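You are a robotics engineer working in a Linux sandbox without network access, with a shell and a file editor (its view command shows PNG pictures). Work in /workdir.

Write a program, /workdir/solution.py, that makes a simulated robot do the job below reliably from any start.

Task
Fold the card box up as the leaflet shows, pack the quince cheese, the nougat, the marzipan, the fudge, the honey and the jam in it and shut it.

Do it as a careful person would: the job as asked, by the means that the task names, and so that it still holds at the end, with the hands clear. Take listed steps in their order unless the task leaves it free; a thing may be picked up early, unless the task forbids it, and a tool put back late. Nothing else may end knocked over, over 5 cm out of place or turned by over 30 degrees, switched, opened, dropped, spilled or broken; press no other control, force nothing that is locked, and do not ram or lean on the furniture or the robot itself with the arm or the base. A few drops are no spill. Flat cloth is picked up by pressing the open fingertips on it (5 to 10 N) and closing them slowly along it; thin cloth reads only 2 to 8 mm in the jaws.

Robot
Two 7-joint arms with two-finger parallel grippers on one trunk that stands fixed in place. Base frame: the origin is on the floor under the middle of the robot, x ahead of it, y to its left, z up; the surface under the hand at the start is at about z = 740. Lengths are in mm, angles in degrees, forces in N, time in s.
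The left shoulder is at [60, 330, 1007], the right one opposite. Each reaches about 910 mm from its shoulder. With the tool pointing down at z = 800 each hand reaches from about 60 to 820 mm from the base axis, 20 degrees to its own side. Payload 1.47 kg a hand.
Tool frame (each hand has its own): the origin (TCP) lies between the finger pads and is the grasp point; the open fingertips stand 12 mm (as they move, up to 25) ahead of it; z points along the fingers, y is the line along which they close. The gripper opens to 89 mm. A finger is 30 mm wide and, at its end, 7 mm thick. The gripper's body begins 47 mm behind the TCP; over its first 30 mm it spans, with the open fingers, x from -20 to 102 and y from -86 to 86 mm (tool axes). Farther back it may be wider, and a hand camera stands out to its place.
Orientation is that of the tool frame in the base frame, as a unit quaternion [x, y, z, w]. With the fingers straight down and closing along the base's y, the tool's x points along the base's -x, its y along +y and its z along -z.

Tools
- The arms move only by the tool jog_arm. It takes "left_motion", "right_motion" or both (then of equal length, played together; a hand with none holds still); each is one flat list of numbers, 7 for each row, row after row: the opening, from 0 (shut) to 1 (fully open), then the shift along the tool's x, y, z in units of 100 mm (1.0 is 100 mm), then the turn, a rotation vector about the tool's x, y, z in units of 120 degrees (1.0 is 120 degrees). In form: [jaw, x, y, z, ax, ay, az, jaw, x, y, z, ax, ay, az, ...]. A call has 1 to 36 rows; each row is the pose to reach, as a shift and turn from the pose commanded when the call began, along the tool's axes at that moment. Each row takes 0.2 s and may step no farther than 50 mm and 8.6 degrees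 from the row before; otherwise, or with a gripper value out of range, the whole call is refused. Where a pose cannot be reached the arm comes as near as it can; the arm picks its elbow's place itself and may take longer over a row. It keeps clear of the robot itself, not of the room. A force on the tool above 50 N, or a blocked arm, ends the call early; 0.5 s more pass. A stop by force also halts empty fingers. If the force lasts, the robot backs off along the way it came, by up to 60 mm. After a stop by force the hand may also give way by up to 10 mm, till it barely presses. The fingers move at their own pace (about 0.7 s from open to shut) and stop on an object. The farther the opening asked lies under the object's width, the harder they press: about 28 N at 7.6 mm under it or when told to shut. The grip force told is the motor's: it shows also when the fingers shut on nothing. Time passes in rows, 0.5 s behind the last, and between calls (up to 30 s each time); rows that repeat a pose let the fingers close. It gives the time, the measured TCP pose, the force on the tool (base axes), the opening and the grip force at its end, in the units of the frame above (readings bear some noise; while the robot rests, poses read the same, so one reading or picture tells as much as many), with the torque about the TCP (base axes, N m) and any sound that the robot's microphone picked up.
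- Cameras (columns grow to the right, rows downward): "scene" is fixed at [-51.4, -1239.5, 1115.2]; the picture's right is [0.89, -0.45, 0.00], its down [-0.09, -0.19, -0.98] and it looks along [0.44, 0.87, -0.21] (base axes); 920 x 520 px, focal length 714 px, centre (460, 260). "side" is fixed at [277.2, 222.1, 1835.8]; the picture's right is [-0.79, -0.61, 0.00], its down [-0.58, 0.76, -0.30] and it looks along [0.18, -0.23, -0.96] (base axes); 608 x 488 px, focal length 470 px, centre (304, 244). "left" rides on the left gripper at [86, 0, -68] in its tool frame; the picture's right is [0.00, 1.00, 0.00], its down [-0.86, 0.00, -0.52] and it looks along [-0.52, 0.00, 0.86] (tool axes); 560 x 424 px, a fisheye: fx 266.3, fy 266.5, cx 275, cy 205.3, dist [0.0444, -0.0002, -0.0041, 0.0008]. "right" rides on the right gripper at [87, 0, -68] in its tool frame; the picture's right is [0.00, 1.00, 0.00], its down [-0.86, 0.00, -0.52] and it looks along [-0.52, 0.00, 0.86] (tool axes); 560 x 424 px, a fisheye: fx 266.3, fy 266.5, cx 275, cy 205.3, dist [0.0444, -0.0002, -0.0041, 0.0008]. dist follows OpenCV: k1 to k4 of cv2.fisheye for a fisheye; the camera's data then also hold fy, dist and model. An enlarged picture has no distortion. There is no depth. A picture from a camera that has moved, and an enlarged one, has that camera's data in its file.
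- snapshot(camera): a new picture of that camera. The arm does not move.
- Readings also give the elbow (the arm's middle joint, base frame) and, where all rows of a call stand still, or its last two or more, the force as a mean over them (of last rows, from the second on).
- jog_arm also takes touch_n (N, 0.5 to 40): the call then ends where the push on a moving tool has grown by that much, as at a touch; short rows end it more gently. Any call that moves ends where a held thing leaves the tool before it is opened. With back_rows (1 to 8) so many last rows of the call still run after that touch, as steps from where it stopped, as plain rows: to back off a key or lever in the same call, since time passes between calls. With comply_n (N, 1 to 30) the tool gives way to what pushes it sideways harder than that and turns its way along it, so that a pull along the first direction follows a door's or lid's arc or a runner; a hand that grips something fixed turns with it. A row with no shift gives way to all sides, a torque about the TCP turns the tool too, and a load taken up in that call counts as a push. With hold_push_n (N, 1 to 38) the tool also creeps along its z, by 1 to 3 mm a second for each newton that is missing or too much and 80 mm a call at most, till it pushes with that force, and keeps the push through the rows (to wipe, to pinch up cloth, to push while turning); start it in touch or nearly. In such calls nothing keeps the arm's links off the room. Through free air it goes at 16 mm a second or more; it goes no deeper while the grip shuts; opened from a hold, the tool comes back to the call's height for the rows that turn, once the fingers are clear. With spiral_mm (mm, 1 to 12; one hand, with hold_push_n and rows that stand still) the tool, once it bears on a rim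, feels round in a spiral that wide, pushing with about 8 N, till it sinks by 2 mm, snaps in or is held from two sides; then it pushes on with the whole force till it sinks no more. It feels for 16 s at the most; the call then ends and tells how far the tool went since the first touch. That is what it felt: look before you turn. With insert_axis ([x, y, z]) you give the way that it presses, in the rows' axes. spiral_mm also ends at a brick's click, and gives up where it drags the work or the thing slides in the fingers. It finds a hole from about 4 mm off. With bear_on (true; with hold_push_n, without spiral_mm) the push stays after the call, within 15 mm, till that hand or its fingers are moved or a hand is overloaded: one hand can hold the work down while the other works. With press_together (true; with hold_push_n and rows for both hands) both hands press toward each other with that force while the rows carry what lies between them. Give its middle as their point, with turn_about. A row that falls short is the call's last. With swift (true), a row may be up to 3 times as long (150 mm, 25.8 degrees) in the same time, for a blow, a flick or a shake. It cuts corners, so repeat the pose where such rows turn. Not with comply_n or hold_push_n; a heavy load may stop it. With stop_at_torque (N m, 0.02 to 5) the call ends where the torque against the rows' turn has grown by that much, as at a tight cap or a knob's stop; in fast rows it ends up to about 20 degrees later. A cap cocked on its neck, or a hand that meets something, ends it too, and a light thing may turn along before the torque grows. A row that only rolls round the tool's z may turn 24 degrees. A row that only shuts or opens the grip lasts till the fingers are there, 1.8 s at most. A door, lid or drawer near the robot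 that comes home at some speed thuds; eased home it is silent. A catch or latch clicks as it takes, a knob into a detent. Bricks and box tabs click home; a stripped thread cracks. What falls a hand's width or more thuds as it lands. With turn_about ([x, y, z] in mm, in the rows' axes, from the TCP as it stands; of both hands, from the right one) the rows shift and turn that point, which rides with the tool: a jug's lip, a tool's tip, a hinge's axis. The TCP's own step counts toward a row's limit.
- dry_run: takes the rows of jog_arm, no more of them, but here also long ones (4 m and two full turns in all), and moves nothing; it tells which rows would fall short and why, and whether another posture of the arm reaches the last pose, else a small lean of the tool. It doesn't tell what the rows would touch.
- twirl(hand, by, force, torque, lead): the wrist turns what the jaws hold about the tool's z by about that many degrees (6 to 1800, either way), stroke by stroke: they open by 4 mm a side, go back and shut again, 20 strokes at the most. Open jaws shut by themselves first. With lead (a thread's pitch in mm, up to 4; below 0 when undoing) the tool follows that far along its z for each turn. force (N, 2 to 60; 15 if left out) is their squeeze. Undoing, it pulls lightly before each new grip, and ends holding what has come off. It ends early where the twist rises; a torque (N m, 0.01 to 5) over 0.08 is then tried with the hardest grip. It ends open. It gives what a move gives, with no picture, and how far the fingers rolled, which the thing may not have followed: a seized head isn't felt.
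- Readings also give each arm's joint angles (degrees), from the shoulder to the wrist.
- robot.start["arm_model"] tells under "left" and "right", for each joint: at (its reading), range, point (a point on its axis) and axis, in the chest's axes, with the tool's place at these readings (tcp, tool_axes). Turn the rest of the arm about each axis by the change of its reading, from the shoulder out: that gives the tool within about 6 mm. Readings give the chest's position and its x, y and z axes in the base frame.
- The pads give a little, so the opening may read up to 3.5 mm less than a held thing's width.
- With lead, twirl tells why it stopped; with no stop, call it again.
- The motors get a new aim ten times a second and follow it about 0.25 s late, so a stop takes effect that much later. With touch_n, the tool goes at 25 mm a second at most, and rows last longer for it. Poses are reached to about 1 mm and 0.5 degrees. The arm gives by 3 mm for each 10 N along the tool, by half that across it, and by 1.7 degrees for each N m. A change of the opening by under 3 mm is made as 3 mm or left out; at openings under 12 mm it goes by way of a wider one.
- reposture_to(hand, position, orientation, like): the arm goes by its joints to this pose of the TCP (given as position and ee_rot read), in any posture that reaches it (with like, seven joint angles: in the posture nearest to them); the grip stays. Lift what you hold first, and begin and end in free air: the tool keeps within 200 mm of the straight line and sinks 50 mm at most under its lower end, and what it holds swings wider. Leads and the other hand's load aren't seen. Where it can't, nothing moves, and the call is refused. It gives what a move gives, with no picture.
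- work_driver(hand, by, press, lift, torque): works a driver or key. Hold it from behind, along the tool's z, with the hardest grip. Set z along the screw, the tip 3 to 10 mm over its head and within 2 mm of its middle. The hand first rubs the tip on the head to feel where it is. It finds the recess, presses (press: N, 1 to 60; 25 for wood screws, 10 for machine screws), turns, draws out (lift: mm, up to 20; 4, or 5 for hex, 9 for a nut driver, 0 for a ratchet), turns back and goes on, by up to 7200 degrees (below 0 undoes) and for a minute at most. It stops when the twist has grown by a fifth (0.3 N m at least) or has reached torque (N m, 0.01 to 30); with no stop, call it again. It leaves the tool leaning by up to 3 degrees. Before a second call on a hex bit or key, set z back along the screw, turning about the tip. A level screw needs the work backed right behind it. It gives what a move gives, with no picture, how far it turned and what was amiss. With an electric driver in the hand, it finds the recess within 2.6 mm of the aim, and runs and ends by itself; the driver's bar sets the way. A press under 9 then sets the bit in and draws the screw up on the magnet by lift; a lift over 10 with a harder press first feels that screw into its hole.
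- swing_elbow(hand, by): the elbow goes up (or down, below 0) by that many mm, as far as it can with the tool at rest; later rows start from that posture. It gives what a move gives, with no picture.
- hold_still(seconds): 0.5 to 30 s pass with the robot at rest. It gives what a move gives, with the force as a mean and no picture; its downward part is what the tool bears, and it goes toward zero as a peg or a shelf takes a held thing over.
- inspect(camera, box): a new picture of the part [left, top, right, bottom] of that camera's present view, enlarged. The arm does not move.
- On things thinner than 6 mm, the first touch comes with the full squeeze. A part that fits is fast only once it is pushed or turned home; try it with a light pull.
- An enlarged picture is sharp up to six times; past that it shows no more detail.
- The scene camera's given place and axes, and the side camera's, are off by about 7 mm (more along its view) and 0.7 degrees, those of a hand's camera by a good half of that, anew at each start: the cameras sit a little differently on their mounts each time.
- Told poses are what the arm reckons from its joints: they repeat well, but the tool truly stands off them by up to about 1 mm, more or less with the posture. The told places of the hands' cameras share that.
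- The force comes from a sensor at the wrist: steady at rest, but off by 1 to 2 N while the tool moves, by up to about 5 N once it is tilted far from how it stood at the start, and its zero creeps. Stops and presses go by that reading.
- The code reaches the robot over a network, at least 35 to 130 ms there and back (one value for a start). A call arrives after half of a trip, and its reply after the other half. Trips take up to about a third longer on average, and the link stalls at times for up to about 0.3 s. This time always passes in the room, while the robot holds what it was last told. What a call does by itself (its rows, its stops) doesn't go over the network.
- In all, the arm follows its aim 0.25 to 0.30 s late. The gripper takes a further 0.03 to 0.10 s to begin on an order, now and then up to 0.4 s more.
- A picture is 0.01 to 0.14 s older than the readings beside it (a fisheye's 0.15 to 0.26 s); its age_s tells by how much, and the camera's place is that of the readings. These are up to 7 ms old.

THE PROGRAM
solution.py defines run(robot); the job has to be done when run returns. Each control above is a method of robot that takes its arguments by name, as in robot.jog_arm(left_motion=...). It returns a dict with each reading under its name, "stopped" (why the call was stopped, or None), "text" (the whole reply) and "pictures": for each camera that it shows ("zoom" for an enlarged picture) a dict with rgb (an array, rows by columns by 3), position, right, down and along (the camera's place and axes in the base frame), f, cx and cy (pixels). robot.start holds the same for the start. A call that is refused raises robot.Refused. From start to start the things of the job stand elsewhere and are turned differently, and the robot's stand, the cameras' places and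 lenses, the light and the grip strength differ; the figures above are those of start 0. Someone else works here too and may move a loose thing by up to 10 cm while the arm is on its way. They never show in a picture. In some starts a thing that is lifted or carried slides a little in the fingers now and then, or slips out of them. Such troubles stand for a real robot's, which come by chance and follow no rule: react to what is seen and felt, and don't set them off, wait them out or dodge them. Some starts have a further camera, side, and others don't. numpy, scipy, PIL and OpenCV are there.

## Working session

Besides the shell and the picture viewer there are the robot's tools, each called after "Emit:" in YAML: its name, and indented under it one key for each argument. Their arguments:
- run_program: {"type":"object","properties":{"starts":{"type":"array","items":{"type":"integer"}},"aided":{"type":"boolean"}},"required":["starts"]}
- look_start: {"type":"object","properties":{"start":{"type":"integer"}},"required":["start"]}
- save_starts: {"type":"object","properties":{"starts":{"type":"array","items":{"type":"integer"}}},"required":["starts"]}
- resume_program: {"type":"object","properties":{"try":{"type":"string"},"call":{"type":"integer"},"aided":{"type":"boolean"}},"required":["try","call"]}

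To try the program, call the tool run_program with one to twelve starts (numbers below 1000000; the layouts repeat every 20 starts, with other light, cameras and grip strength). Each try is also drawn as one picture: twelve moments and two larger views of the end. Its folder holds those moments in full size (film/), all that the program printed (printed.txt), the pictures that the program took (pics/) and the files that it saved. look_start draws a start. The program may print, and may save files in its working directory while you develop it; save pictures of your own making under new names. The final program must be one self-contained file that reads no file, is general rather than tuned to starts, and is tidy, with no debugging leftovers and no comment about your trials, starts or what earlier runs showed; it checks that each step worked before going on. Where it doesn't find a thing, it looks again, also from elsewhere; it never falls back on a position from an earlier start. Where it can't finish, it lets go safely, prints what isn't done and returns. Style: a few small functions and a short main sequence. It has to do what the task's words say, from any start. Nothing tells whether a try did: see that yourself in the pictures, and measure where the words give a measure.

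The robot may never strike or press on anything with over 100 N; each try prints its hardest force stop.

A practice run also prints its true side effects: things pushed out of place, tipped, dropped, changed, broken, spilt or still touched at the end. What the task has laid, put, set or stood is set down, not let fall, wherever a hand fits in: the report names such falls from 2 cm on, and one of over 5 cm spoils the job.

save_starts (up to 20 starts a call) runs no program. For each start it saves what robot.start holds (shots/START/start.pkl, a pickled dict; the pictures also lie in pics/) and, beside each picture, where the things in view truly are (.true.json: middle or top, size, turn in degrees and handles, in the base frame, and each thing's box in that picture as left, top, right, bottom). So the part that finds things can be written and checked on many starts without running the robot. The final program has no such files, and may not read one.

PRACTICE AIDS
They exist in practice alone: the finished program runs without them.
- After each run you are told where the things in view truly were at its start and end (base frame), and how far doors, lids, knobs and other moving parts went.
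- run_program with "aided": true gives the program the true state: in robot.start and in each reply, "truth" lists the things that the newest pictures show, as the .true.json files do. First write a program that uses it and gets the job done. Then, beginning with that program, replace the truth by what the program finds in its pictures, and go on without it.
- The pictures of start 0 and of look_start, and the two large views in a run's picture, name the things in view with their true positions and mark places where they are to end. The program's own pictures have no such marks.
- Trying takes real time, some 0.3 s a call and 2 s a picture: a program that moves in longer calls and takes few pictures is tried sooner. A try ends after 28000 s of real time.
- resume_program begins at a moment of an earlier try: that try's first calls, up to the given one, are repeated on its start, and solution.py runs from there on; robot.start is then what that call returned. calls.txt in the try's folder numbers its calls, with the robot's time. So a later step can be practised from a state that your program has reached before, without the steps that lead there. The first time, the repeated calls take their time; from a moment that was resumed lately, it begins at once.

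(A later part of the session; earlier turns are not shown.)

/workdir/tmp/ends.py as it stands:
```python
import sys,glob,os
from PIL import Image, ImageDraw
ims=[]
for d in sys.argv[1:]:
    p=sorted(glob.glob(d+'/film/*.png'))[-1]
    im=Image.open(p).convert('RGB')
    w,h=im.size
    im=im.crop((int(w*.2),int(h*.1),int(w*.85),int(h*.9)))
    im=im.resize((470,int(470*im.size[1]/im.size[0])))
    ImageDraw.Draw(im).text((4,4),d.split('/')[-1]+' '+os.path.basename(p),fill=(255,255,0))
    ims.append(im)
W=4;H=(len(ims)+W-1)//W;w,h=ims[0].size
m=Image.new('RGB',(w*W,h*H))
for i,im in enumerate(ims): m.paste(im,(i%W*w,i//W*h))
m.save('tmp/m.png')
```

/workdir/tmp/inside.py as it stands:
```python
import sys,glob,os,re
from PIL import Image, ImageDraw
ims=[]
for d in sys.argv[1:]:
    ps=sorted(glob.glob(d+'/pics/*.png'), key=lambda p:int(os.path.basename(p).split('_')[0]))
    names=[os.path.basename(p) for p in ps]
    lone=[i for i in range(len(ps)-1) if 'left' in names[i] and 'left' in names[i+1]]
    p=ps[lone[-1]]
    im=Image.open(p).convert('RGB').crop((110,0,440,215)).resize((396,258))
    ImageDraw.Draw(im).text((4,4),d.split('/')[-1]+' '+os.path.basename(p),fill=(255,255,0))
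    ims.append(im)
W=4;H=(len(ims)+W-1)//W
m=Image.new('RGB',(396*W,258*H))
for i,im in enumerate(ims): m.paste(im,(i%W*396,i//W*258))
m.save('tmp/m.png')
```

```bash
cd /workdir; md5sum solution.py runs/100_start161/solution.py; python3 tmp/inside.py runs/100_*; cp tmp/m.png tmp/m_in.png; python3 tmp/ends.py runs/100_*; for r in runs/100_*; do echo -n "$r "; tail -60 $r/calls.txt | awk '{printf "%s", substr($4,1,1)}'; echo; done
```

```text
a6b078009c1c5d30abb6f545a718a99c  solution.py
a6b078009c1c5d30abb6f545a718a99c  runs/100_start161/solution.py
runs/100_start132 jjjrjhshsrjhsjjjjjjjjrjhshsrhsjrhshsrrjjjjjjjjrjjrjhshsrjjjr
runs/100_start147 jjjrjhshsrjhsjjjjjjjjrjhshsrhsjrhshsrrjjjjjjjjrjjrjhshsrjjjr
runs/100_start152 jjjrjhshsrjhsjjjjjjjjrjhshsrhsjrhshsrrjjjjjjjjrjjrjhshsrjjjr
runs/100_start153 jjjrjhshsrhsjrhshsrrjjjjjjjjrjjrjhshsrrjjjjjjjrjjrjhshsrjjjr
runs/100_start154 jjjrjhshsrjhsjjjjjjjjrjhshsrhsjrhshsrrjjjjjjjjrjjrjhshsrjjjr
runs/100_start155 jjjrjhshsrjhsjjjjjjjjrjhshsrhsjrhshsrrjjjjjjjjrjjrjhshsrjjjr
runs/100_start156 jjjrjhshsrjhsjjjjjjjjrjhshsrhsjrhshsrrjjjjjjjjrjjrjhshsrjjjr
runs/100_start157 jjjrjhshsrjhsjjjjjjjjrjhshsrhsjrhshsrrjjjjjjjjrjjrjhshsrjjjr
runs/100_start158 jrjhshsrjhsjjjjjjjjrjhshsrhsjrhshsrrjjjjjjjjrjjrjhshsrjjjrjr
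runs/100_start159 jrjhshsrjhsjjjjjjjjrjhshsrhsjrhshsrrjjjjjjjjrjjrjhshsrjjjrjr
runs/100_start160 jrjhshsrjhsjjjjjjjjrjhshsrhsjrhshsrrjjjjjjjjrjjrjhshsrjjjrjr
runs/100_start161 jjjrjhshsrjhsjjjjjjjjrjhshsrhsjrhshsrrjjjjjjjjrjjrjhshsrjjjr
```

View /workdir/tmp/m_in.png

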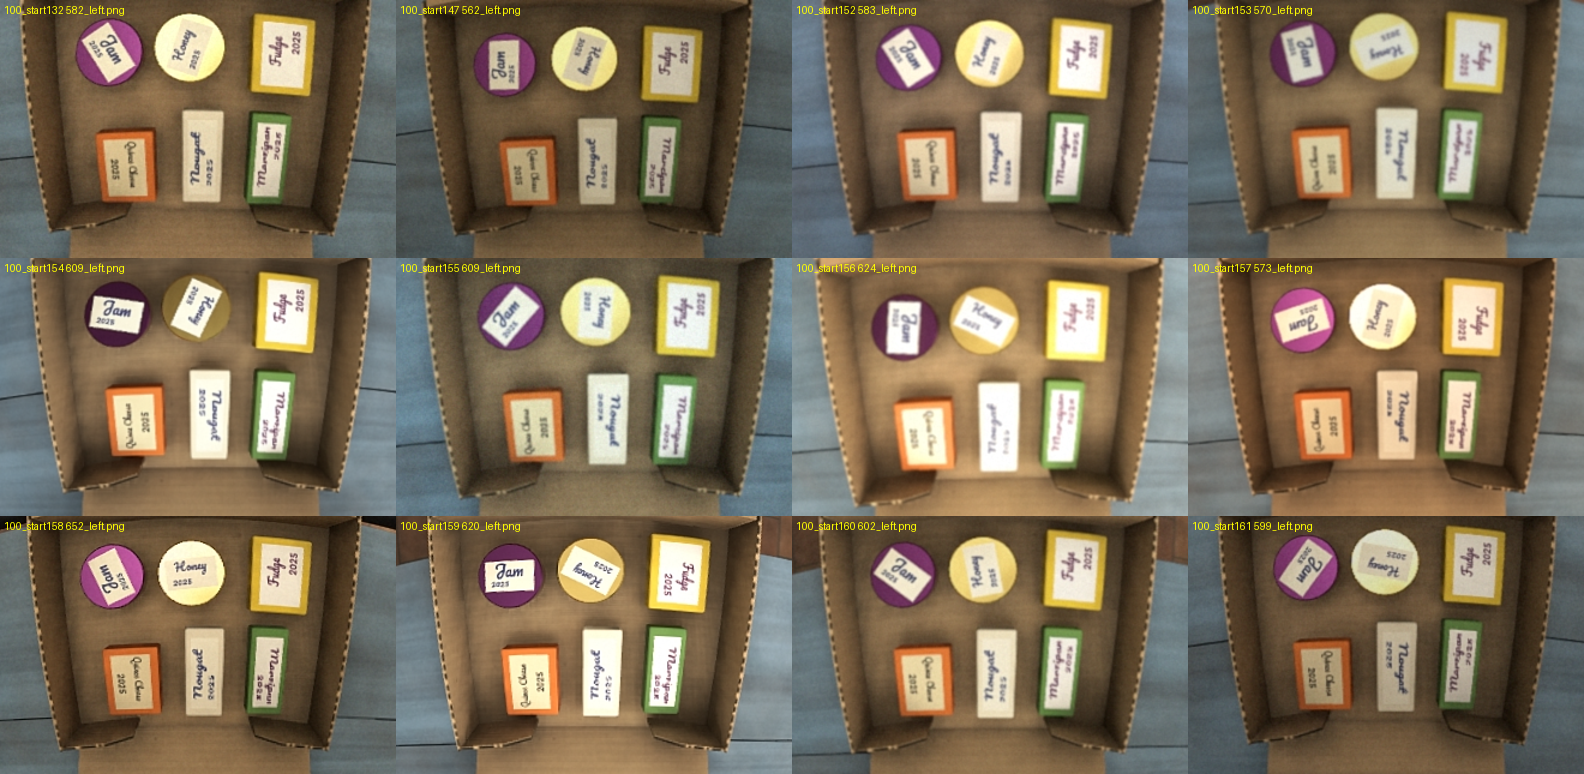

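View /workdir/tmp/m.png

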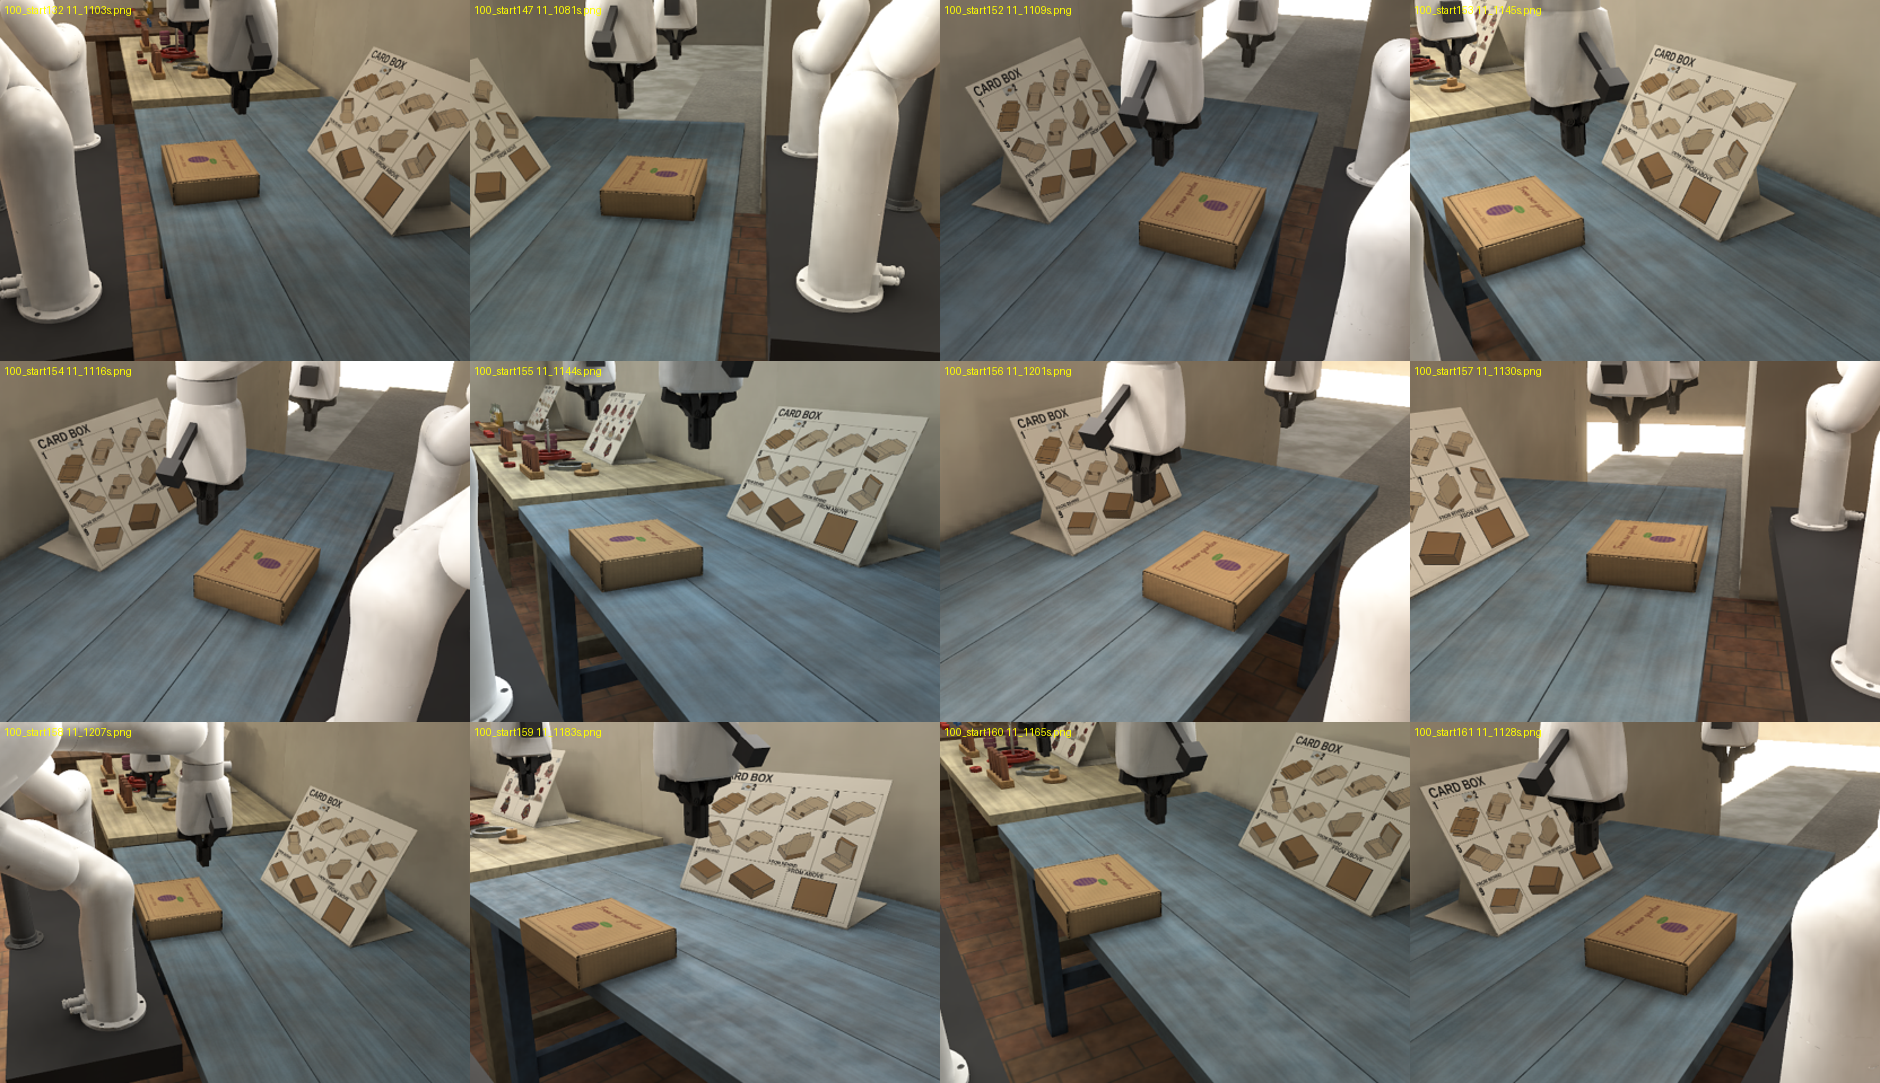

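```bash
cd /workdir && md5sum solution.py && wc -l solution.py && ls && ls dev && cat dev/mk
```

```text
a6b078009c1c5d30abb6f545a718a99c  solution.py
1409 solution.py
__pycache__
dev
pics
runs
shots
solution.py
src
start0
tmp
exp.py
fake.py
fake2.py
fitc.py
fitc2.py
flapang.py
joints.py
kin.py
last
lg
lib0.py
lib1.py
lib2.py
mk
mk.sh
mont.py
off.py
plan.py
rep
state.py
state2.py
steps.py
steps_057.py
sum
#!/bin/bash
# mk [exp|dev|final]
cd /workdir; case ${1:-dev} in exp) cat src/[a-e]_*.py src/model.py src/harness.py src/state.py src/exp.py;; dev) cat src/[a-e]_*.py src/model.py src/harness.py;; final) cat src/[a-e]_*.py;; esac > solution.py; python3 -m py_compile solution.py
```

```bash
cd /workdir && sed -n 1,420p solution.py
```

```text
"""Fold the card box, pack the six sweets and shut the lid.

Places on the box are (u, v, z): u across it, v from its middle toward the lid, z over the table.
"""
import re
from contextlib import suppress
from dataclasses import dataclass, field, replace
from itertools import product

import cv2
import numpy as np
from scipy.optimize import least_squares
from scipy.spatial.transform import Rotation

U, V, Z = np.eye(3)
SIDE = {'left': 1, 'right': -1}
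OPEN = 88.9
NO_PUSH = np.zeros(3)
POINTING_DOWN = np.diag([-1.0, 1.0, -1.0])


class Failed(Exception):
    """A step did not work."""


class OutOfReach(Failed):
    """An arm came only near to its pose."""


# ---------------------------------------------------------------- geometry

def vec(*parts):
    return np.array(parts, float)


def cos_sin(degrees):
    return np.cos(np.radians(degrees)), np.sin(np.radians(degrees))


def turned(rotvec):
    return Rotation.from_rotvec(rotvec, degrees=True).as_matrix()


def arc(out, degrees):
    """The level direction `out`, swung up by that angle."""
    c, s = cos_sin(degrees)
    return out * c + Z * s


def finger_reach(opening):
    """How far the fingertips stand ahead of the TCP."""
    return np.sqrt(55 ** 2 - (opening / 2 - 9) ** 2) - 30


@dataclass
class Pose:
    """A hand's place, axes and opening, and the force that it is to exert there."""
    p: np.ndarray
    axes: np.ndarray
    opening: float
    push: np.ndarray = field(default_factory=NO_PUSH.copy)

    def shifted(self, by):
        return replace(self, p=self.p + by, push=NO_PUSH)

    def toward(self, other, part):
        turn = Rotation.from_matrix(self.axes.T @ other.axes).as_rotvec(degrees=True)
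        return Pose(self.p + (other.p - self.p) * part, self.axes @ turned(turn * part),
                    self.opening + (other.opening - self.opening) * part)


@dataclass
class Frame:
    """A place on the table and a heading; for the box also the angles of its creases, for a sweet its size."""
    origin: np.ndarray
    yaw: float = 0.0
    folds: dict = field(default_factory=dict)
    size: tuple = ()

    @property
    def axes(self):
        return turned(Z * self.yaw)

    def at(self, points):
        return self.origin + np.asarray(points, float) @ self.axes.T

    def local(self, points):
        return (points - self.origin) @ self.axes

    def gap(self, points, length, width, radius=0):
        """How far these points are outside a rectangle with round corners, seen from above; below 0 inside."""
        beyond = abs(self.local(points)[..., :2]) - (length / 2 - radius, width / 2 - radius)
        return np.linalg.norm(np.maximum(beyond, 0), axis=-1) + np.minimum(beyond.max(axis=-1), 0) - radius

    def folded(self, folds):
        return replace(self, folds={**self.folds, **folds})

    def toward(self, other, part):
        return replace(self, origin=self.origin + (other.origin - self.origin) * part,
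                       yaw=self.yaw + (other.yaw - self.yaw) * part)

    def pose(self, tip, yaw=0, lean=(0, 0), opening=0, pad=(0, 0, 0), push=NO_PUSH):
        """Fingertips at `tip`, or with `pad` only the finger on that side; the hand leans toward +u, +v."""
        axes = self.axes @ turned([-lean[1], lean[0], 0]) @ turned(Z * yaw) @ POINTING_DOWN
        finger = np.sign(axes[:, 1] @ self.axes @ pad)
        offset = vec(0, finger * opening / 2, finger_reach(opening))
        return Pose(self.at(tip) - axes @ offset, axes, opening, self.axes @ push)


# ---------------------------------------------------------------- arms

def other_hand(hand):
    return 'left' if hand == 'right' else 'right'


def shoulder(hand):
    return vec(60, 330 * SIDE[hand])


def shoulder_angle(hand, pose):
    ahead, aside = (pose.p - 250 * pose.axes[:, 2])[:2] - shoulder(hand)
    return np.degrees(np.arctan2(-SIDE[hand] * aside, ahead))


def wrist_angle(hand, pose):
    """About what the last joint reads in this pose; it ends at 175 degrees either way."""
    yaw = np.degrees(np.arctan2(pose.axes[1, 0] + pose.axes[0, 1], pose.axes[0, 0] - pose.axes[1, 1])) + 180
    return (shoulder_angle(hand, pose) + SIDE[hand] * yaw) % 360 - 180


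class Arms:
    """Moves the hands through poses in the base frame, allowing for the arms' give."""

    def __init__(self, robot):
        self.robot = robot
        self.reading = robot.start
        self.model = robot.start['arm_model']
        self.sent = {hand: self.measured(hand) for hand in SIDE}
        self.aim = dict(self.sent)
        self.clicks = 0

    def measured(self, hand):
        axes = Rotation.from_quat(self.reading[hand + '_ee_rot']).as_matrix()
        return Pose(vec(*self.reading[hand + '_position']), axes, self.reading[hand + '_gripper_width'])

    def force(self, hand):
        return vec(*self.reading[hand + '_ft_force'])

    def holds(self, hand):
        opening, force = self.reading[hand + '_gripper_width'], self.reading[hand + '_gripper_force']
        return opening > 1.5 and (force > 3 or opening > self.sent[hand].opening + 2)

    def give(self, hand, push):
        """How far the arm yields when it exerts this force."""
        model = self.model[hand]
        turns = np.subtract(self.reading[hand + '_joint angles'], model['at'])
        axes, shift, joints = np.eye(3), np.zeros(3), []
        for axis, point, turn in zip(np.array(model['axis']), np.array(model['point']), turns):
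            joints.append((axes @ axis, axes @ point + shift))
            step = turned(axis * turn)
            axes, shift = axes @ step, shift + axes @ (point - step @ point)
        tcp = axes @ model['tcp'] + shift
        levers = np.array([np.cross(axis, tcp - point) for axis, point in joints])
        return 1e-6 * levers.T @ levers @ push + push * min(0.26, 8.8 / (np.linalg.norm(push) + 1e-9))

    def rows(self, ways, speed):
        """Cuts the hands' ways, played together, into rows that hold a pose for each hand."""
        rows = [dict(self.sent)]
        for i in range(max(map(len, ways.values()))):
            start, end, count = rows[-1], dict(rows[-1]), 1
            for hand, way in ways.items():
                self.aim[hand] = pose = way[min(i, len(way) - 1)]
                end[hand] = pose.shifted(self.give(hand, pose.push))
                turn = np.degrees(Rotation.from_matrix(start[hand].axes.T @ pose.axes).magnitude())
                count = max(count, np.linalg.norm(end[hand].p - start[hand].p) / (0.2 * speed), turn / 8.4)
            count = int(np.ceil(count - 1e-6))
            rows += [{hand: start[hand].toward(end[hand], k / count) for hand in SIDE} for k in range(1, count + 1)]
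        return rows[1:]

    def motion(self, hand, rows):
        base, numbers = self.sent[hand], []
        for pose in (row[hand] for row in rows):
            turn = Rotation.from_matrix(base.axes.T @ pose.axes).as_rotvec(degrees=True)
            numbers += [np.clip(pose.opening / OPEN, 0, 1), *(pose.p - base.p) @ base.axes / 100, *turn / 120]
        return [float(number) for number in numbers]

    def go(self, ways, speed=200, touch=None, carrying=False):
        """Moves each named hand through its pose or poses. With `touch` (N), tells whether it met something."""
        rows = self.rows({hand: way if isinstance(way, list) else [way] for hand, way in ways.items()}, speed)
        hands = list(ways)
        while rows:
            part = rows[:36]
            orders = {hand + '_motion': self.motion(hand, part) for hand in hands}
            self.call(self.robot.jog_arm, **orders, **({'touch_n': touch} if touch else {}))
            stopped = self.reading['stopped'] or ''
            if not stopped and 'out of reach' not in self.reading['text']:
                self.sent, rows = dict(part[-1]), rows[36:]
                continue
            self.sent = {hand: self.stopped_at(hand, part[-1][hand].opening) for hand in SIDE}
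            if 'left the tool' in stopped and not carrying:
                rows, hands = rows[int(re.search(r'row (\d+)', stopped)[1]) - 1:], list(SIDE)
                rows = [{hand: self.sent[hand].toward(rows[0][hand], 0.5) for hand in SIDE}] + rows
                continue
            self.aim = {hand: replace(self.sent[hand], push=self.aim[hand].push * Z * 0.6) for hand in SIDE}
            if touch and 'changed by' in stopped:
                return True
            raise Failed(stopped) if stopped else OutOfReach('a pose is out of reach')
        return False

    def stopped_at(self, hand, opening):
        """The pose that the robot commands after a stop; a pressing hand still presses a little."""
        pose = replace(self.measured(hand), opening=opening)
        return pose.shifted(self.give(hand, -self.force(hand)) * self.presses(hand))

    def presses(self, hand):
        return self.aim[hand].push[2] < -8

    def call(self, control, **arguments):
        try:
            self.reading = control(**arguments)
        except self.robot.Refused as refusal:
            raise Failed(str(refusal))
        self.clicks += self.reading['text'].count('click')

    def reposture(self, hand, pose):
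        """Asks for a way to this pose, elbow up; where there is none, asks again from higher up."""
        like = [shoulder_angle(hand, pose), 0, 0, 120, 0, 60, np.clip(wrist_angle(hand, pose), -170, 170)]
        turn = Rotation.from_matrix(pose.axes).as_quat()
        for _ in range(3):
            with suppress(Failed):
                return self.call(self.robot.reposture_to, hand=hand, position=pose.p.tolist(),
                                 orientation=turn.tolist(), like=vec(*like).tolist())
            self.go({hand: self.aim[hand].shifted(20 * Z)})
        raise Failed(f'the {hand} arm found no way to its next pose')

    def travel(self, hand, pose):
        """Goes through free air to this pose and sets the opening there."""
        self.reposture(hand, pose)
        there = self.measured(hand) if self.reading['stopped'] else pose
        self.sent[hand] = self.aim[hand] = replace(there, opening=self.sent[hand].opening)
        if self.reading['stopped']:
            raise Failed(self.reading['stopped'])
        if abs(self.measured(hand).opening - pose.opening) > 4:
            self.go({hand: pose})

    def swing(self, hand, pose):
        """A way to this pose that keeps off the shoulder and turns the way round that the wrist allows."""
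        start = self.sent[hand]
        turn = SIDE[hand] * (wrist_angle(hand, pose) - shoulder_angle(hand, pose)
                             - wrist_angle(hand, start) + shoulder_angle(hand, start))
        unturned = replace(pose, axes=turned(-Z * turn) @ pose.axes)
        way = []
        for part in (0.2, 0.4, 0.6, 0.8):
            step = start.toward(unturned, part)
            out = vec(*step.p[:2] - shoulder(hand), 0)
            way.append(Pose(step.p + out * max(0, 245 / np.linalg.norm(out) - 1),
                            turned(Z * turn * part) @ step.axes, step.opening))
        return way + [pose]

    def wait(self, seconds):
        self.call(self.robot.hold_still, seconds=seconds)

    def rise(self, hand, z):
        """Stops pushing, lets go of what the hand holds and goes straight up."""
        pose = self.aim[hand].shifted(0)
        way = [pose]
        if self.holds(hand):
            pose = replace(pose, opening=min(OPEN, self.measured(hand).opening + 14))
            way += [pose] * 4
        with suppress(OutOfReach):
            self.go({hand: way + [pose.shifted(Z * max(1, z - pose.p[2]))]})


# ---------------------------------------------------------------- the card

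def card_panels():
    """Each panel's parent, a point of its crease, the way it extends from there, and its flat outline."""
    def both_sides(*half):
        return list(half) + [(-u, v) for u, v in reversed(half)]

    panels = {
        'base': (None, (0, 0), V, both_sides((106.5, -91.5), (106.5, 91.5))),
        'front': ('base', (0, -91.5), -V, both_sides((106.5, -91.5), (106.5, -142.6))),
        'rim': ('front', (0, -142.6), -V, both_sides((104, -142.6), (104, -149.6))),
        'inner': ('rim', (0, -149.6), -V,
                  both_sides((104, -149.6), (101, -198), (76, -198), (76, -201), (42, -201), (42, -198))),
        'back': ('base', (0, 91.5), V, both_sides((106.5, 91.5), (106.5, 142.5))),
        'lid': ('back', (0, 142.5), V, both_sides((102, 142.5), (102, 315.5))),
        'flap': ('lid', (0, 315.5), V, both_sides((97.5, 315.5), (85.5, 359))),
    }
    ear = [(109, 88), (155.6, 88), (155.6, 127), (145.5, 147), (109, 147)]
    wing = [(102, 149.5), (117, 155.5), (133, 174), (144.5, 197), (144.5, 293), (102, 309)]
    for s in (1, -1):
        panels['side', s] = ('base', (s * 106.5, 0), s * U,
                             [(s * 106.5, -88), (s * 157.6, -88), (s * 157.6, 88), (s * 106.5, 88)])
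        panels['wing', s] = ('lid', (s * 102, 0), s * U, [(s * u, v) for u, v in wing])
        for e in (1, -1):
            panels['ear', s, e] = (('side', s), (0, e * 88), e * V, [(s * u, e * v) for u, v in ear])
    return panels


def along_edges(outline, step=5):
    """Points round an outline, and the direction of the edge at each."""
    corners = np.array(outline, float)
    points, directions = [], []
    for a, b in zip(corners, np.roll(corners, -1, axis=0)):
        count = int(np.ceil(np.linalg.norm(b - a) / step))
        points += [a + (b - a) * k / count for k in range(count)]
        directions += [(b - a) / np.linalg.norm(b - a)] * count
    return np.pad(points, ((0, 0), (0, 1))), np.pad(directions, ((0, 0), (0, 1)))


PANELS = card_panels()
EDGES = {name: along_edges(panel[3]) for name, panel in PANELS.items()}
CARD = 3.0


def card_faces(box, slide=0.0):
    """The outlines of all panels' faces in the base frame; `slide` moves each point along its edge."""
    placed, faces = {None: (np.eye(3), np.zeros(3))}, []
    for name, (parent, crease, out, _) in PANELS.items():
        crease = vec(*crease, CARD / 2)
        fold = turned(np.cross(out, Z) * box.folds.get(name, 0))
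        axes, shift = placed[parent]
        axes, shift = placed[name] = axes @ fold, shift + axes @ (crease - fold @ crease)
        points, directions = EDGES[name]
        faces += [(points + slide * directions + Z * z) @ axes.T + shift for z in (0, CARD)]
    return [box.at(face) for face in faces]


# ---------------------------------------------------------------- seeing

@dataclass
class Camera:
    """How a hand camera truly sits (shift and turn in its own axes) and how it sees the table's colour."""
    mount: np.ndarray = field(default_factory=lambda: np.zeros(6))
    table_tint: np.ndarray = None


class Picture:
    def __init__(self, data, camera):
        self.data, self.camera = data, camera
        smooth = cv2.GaussianBlur(data['rgb'].astype(np.float32), (0, 0), 0.7) + 2
        red, green, blue = np.log(smooth).transpose(2, 0, 1)
        tint = np.dstack([red - blue, 2 * green - red - blue, np.log(smooth.mean(axis=2))])
        if camera.table_tint is None:
            lit = tint[tint[..., 2] > np.percentile(tint[..., 2], 80) - 0.8]
            camera.table_tint = np.median(lit[lit[:, 0] < np.percentile(lit[:, 0], 5) + 0.12], axis=0)
        self.warm, self.green, self.light = (tint - camera.table_tint).transpose(2, 0, 1)
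        self.lit = self.light > -1.1
        self.table = self.lit & (self.warm < 0.15) & (abs(self.green) < 0.15)
        self.brown = self.warm + 6 * np.minimum(cv2.GaussianBlur(self.green, (0, 0), 1), 0)
        self.card = self.lit * np.clip((self.brown - 0.33) / 0.25, -1, 1)

    def pixels(self, points, mount=None):
        mount = self.camera.mount if mount is None else mount
        data = self.data
        axes = np.column_stack([data['right'], data['down'], data['along']])
        x, y, z = np.moveaxis(((points - data['position']) @ axes - mount[:3]) @ turned(mount[3:]), -1, 0)
        radius = np.hypot(x, y) + 1e-9
        angle = np.arctan2(radius, z)
        scale = angle * np.polyval([*data['dist'][::-1], 1], angle ** 2) / radius
        return np.stack([data['cx'] + data['f'] * x * scale, data['cy'] + data['fy'] * y * scale], axis=-1)

    def covered(self, faces, zoom=1):
        """The part of the picture that these outlines fill."""
        mask = np.zeros(np.multiply(self.lit.shape, zoom), np.uint8)
        for face in faces:
            corners = ((self.pixels(face) + 0.5) * zoom - 0.5) * 16
            cv2.fillPoly(mask, [corners.round().astype(np.int32)], 1, shift=4)
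        return mask


def sample(image, pixels, outside=0):
    pixels = pixels.astype(np.float32)
    return cv2.remap(image.astype(np.float32), pixels[..., 0], pixels[..., 1], cv2.INTER_LINEAR, borderValue=outside)


def card_edges(picture, box, reach):
    """Where the card ends near the box's expected outline: point numbers, pixels, normals, number sought."""
    faces = card_faces(box)
    mask = picture.covered(faces, zoom=4)
    spots = picture.pixels(np.vstack(faces))
    normals = (picture.pixels(np.vstack(card_faces(box, 1.0))) - spots) @ [[0, 1], [-1, 0]]
    normals /= np.linalg.norm(normals, axis=1, keepdims=True) + 1e-9

    def across(steps):
        return spots[:, None] + normals[:, None] * np.asarray(steps)[:, None]

    normals[sample(mask, across([2]) * 4 + 1.5)[:, 0] > 0.5] *= -1
    inside = sample(mask, across([-4, -1, 0.6, 2, 5]) * 4 + 1.5, 0.5)
    on_outline = (abs(inside - [1, 1, 0, 0, 0]) < 0.4).all(axis=1)
    steps = np.arange(-reach - 3, reach + 4.0)
    brown = sample(np.where(picture.lit, picture.brown, np.nan), across(steps), np.nan)
    before, after = brown[:, 3:-4], brown[:, 4:-3]
    crossing = (brown[:, :-7] > 0.45) & (before >= 0.33) & (after < 0.33) & (brown[:, 7:] < 0.2)
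    nearest = np.where(crossing, abs(steps[3:-4] + 0.5), np.inf).argmin(axis=1)
    found = np.flatnonzero(on_outline & crossing.any(axis=1))
    before, after = before[found, nearest[found]], after[found, nearest[found]]
    offsets = steps[3:-4][nearest[found]] + (before - 0.33) / (before - after)
    sought = (on_outline & np.isfinite(brown).all(axis=1)).sum()
    return found, spots[found] + normals[found] * offsets[:, None], normals[found], sought


def fit_card(pictures, box, loose=(), cameras=(), reaches=(14, 6, 3, 2)):
    """Fits the box's place, the creases named in `loose` and the mounts of `cameras` to the card's outline.

    Returns the box and the share of its outline that was seen there.
    """
    def unpack(x):
        folds = {name: box.folds.get(name, 0) + turn for name, turn in zip(loose, x[3:])}
        mounts = dict(zip(map(id, cameras), x[3 + len(loose):].reshape(-1, 6)))
        return replace(box, origin=box.origin + [x[0], x[1], 0], yaw=box.yaw + x[2]).folded(folds), mounts

    def misfit(x):
        guess, mounts = unpack(x)
        points = np.vstack(card_faces(guess))
        errors = [((picture.pixels(points[found], mounts.get(id(picture.camera))) - spots) * normals).sum(axis=1)
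                  for picture, (found, spots, normals, _) in zip(pictures, edges)]
        return np.concatenate([*errors, x / spread])
```

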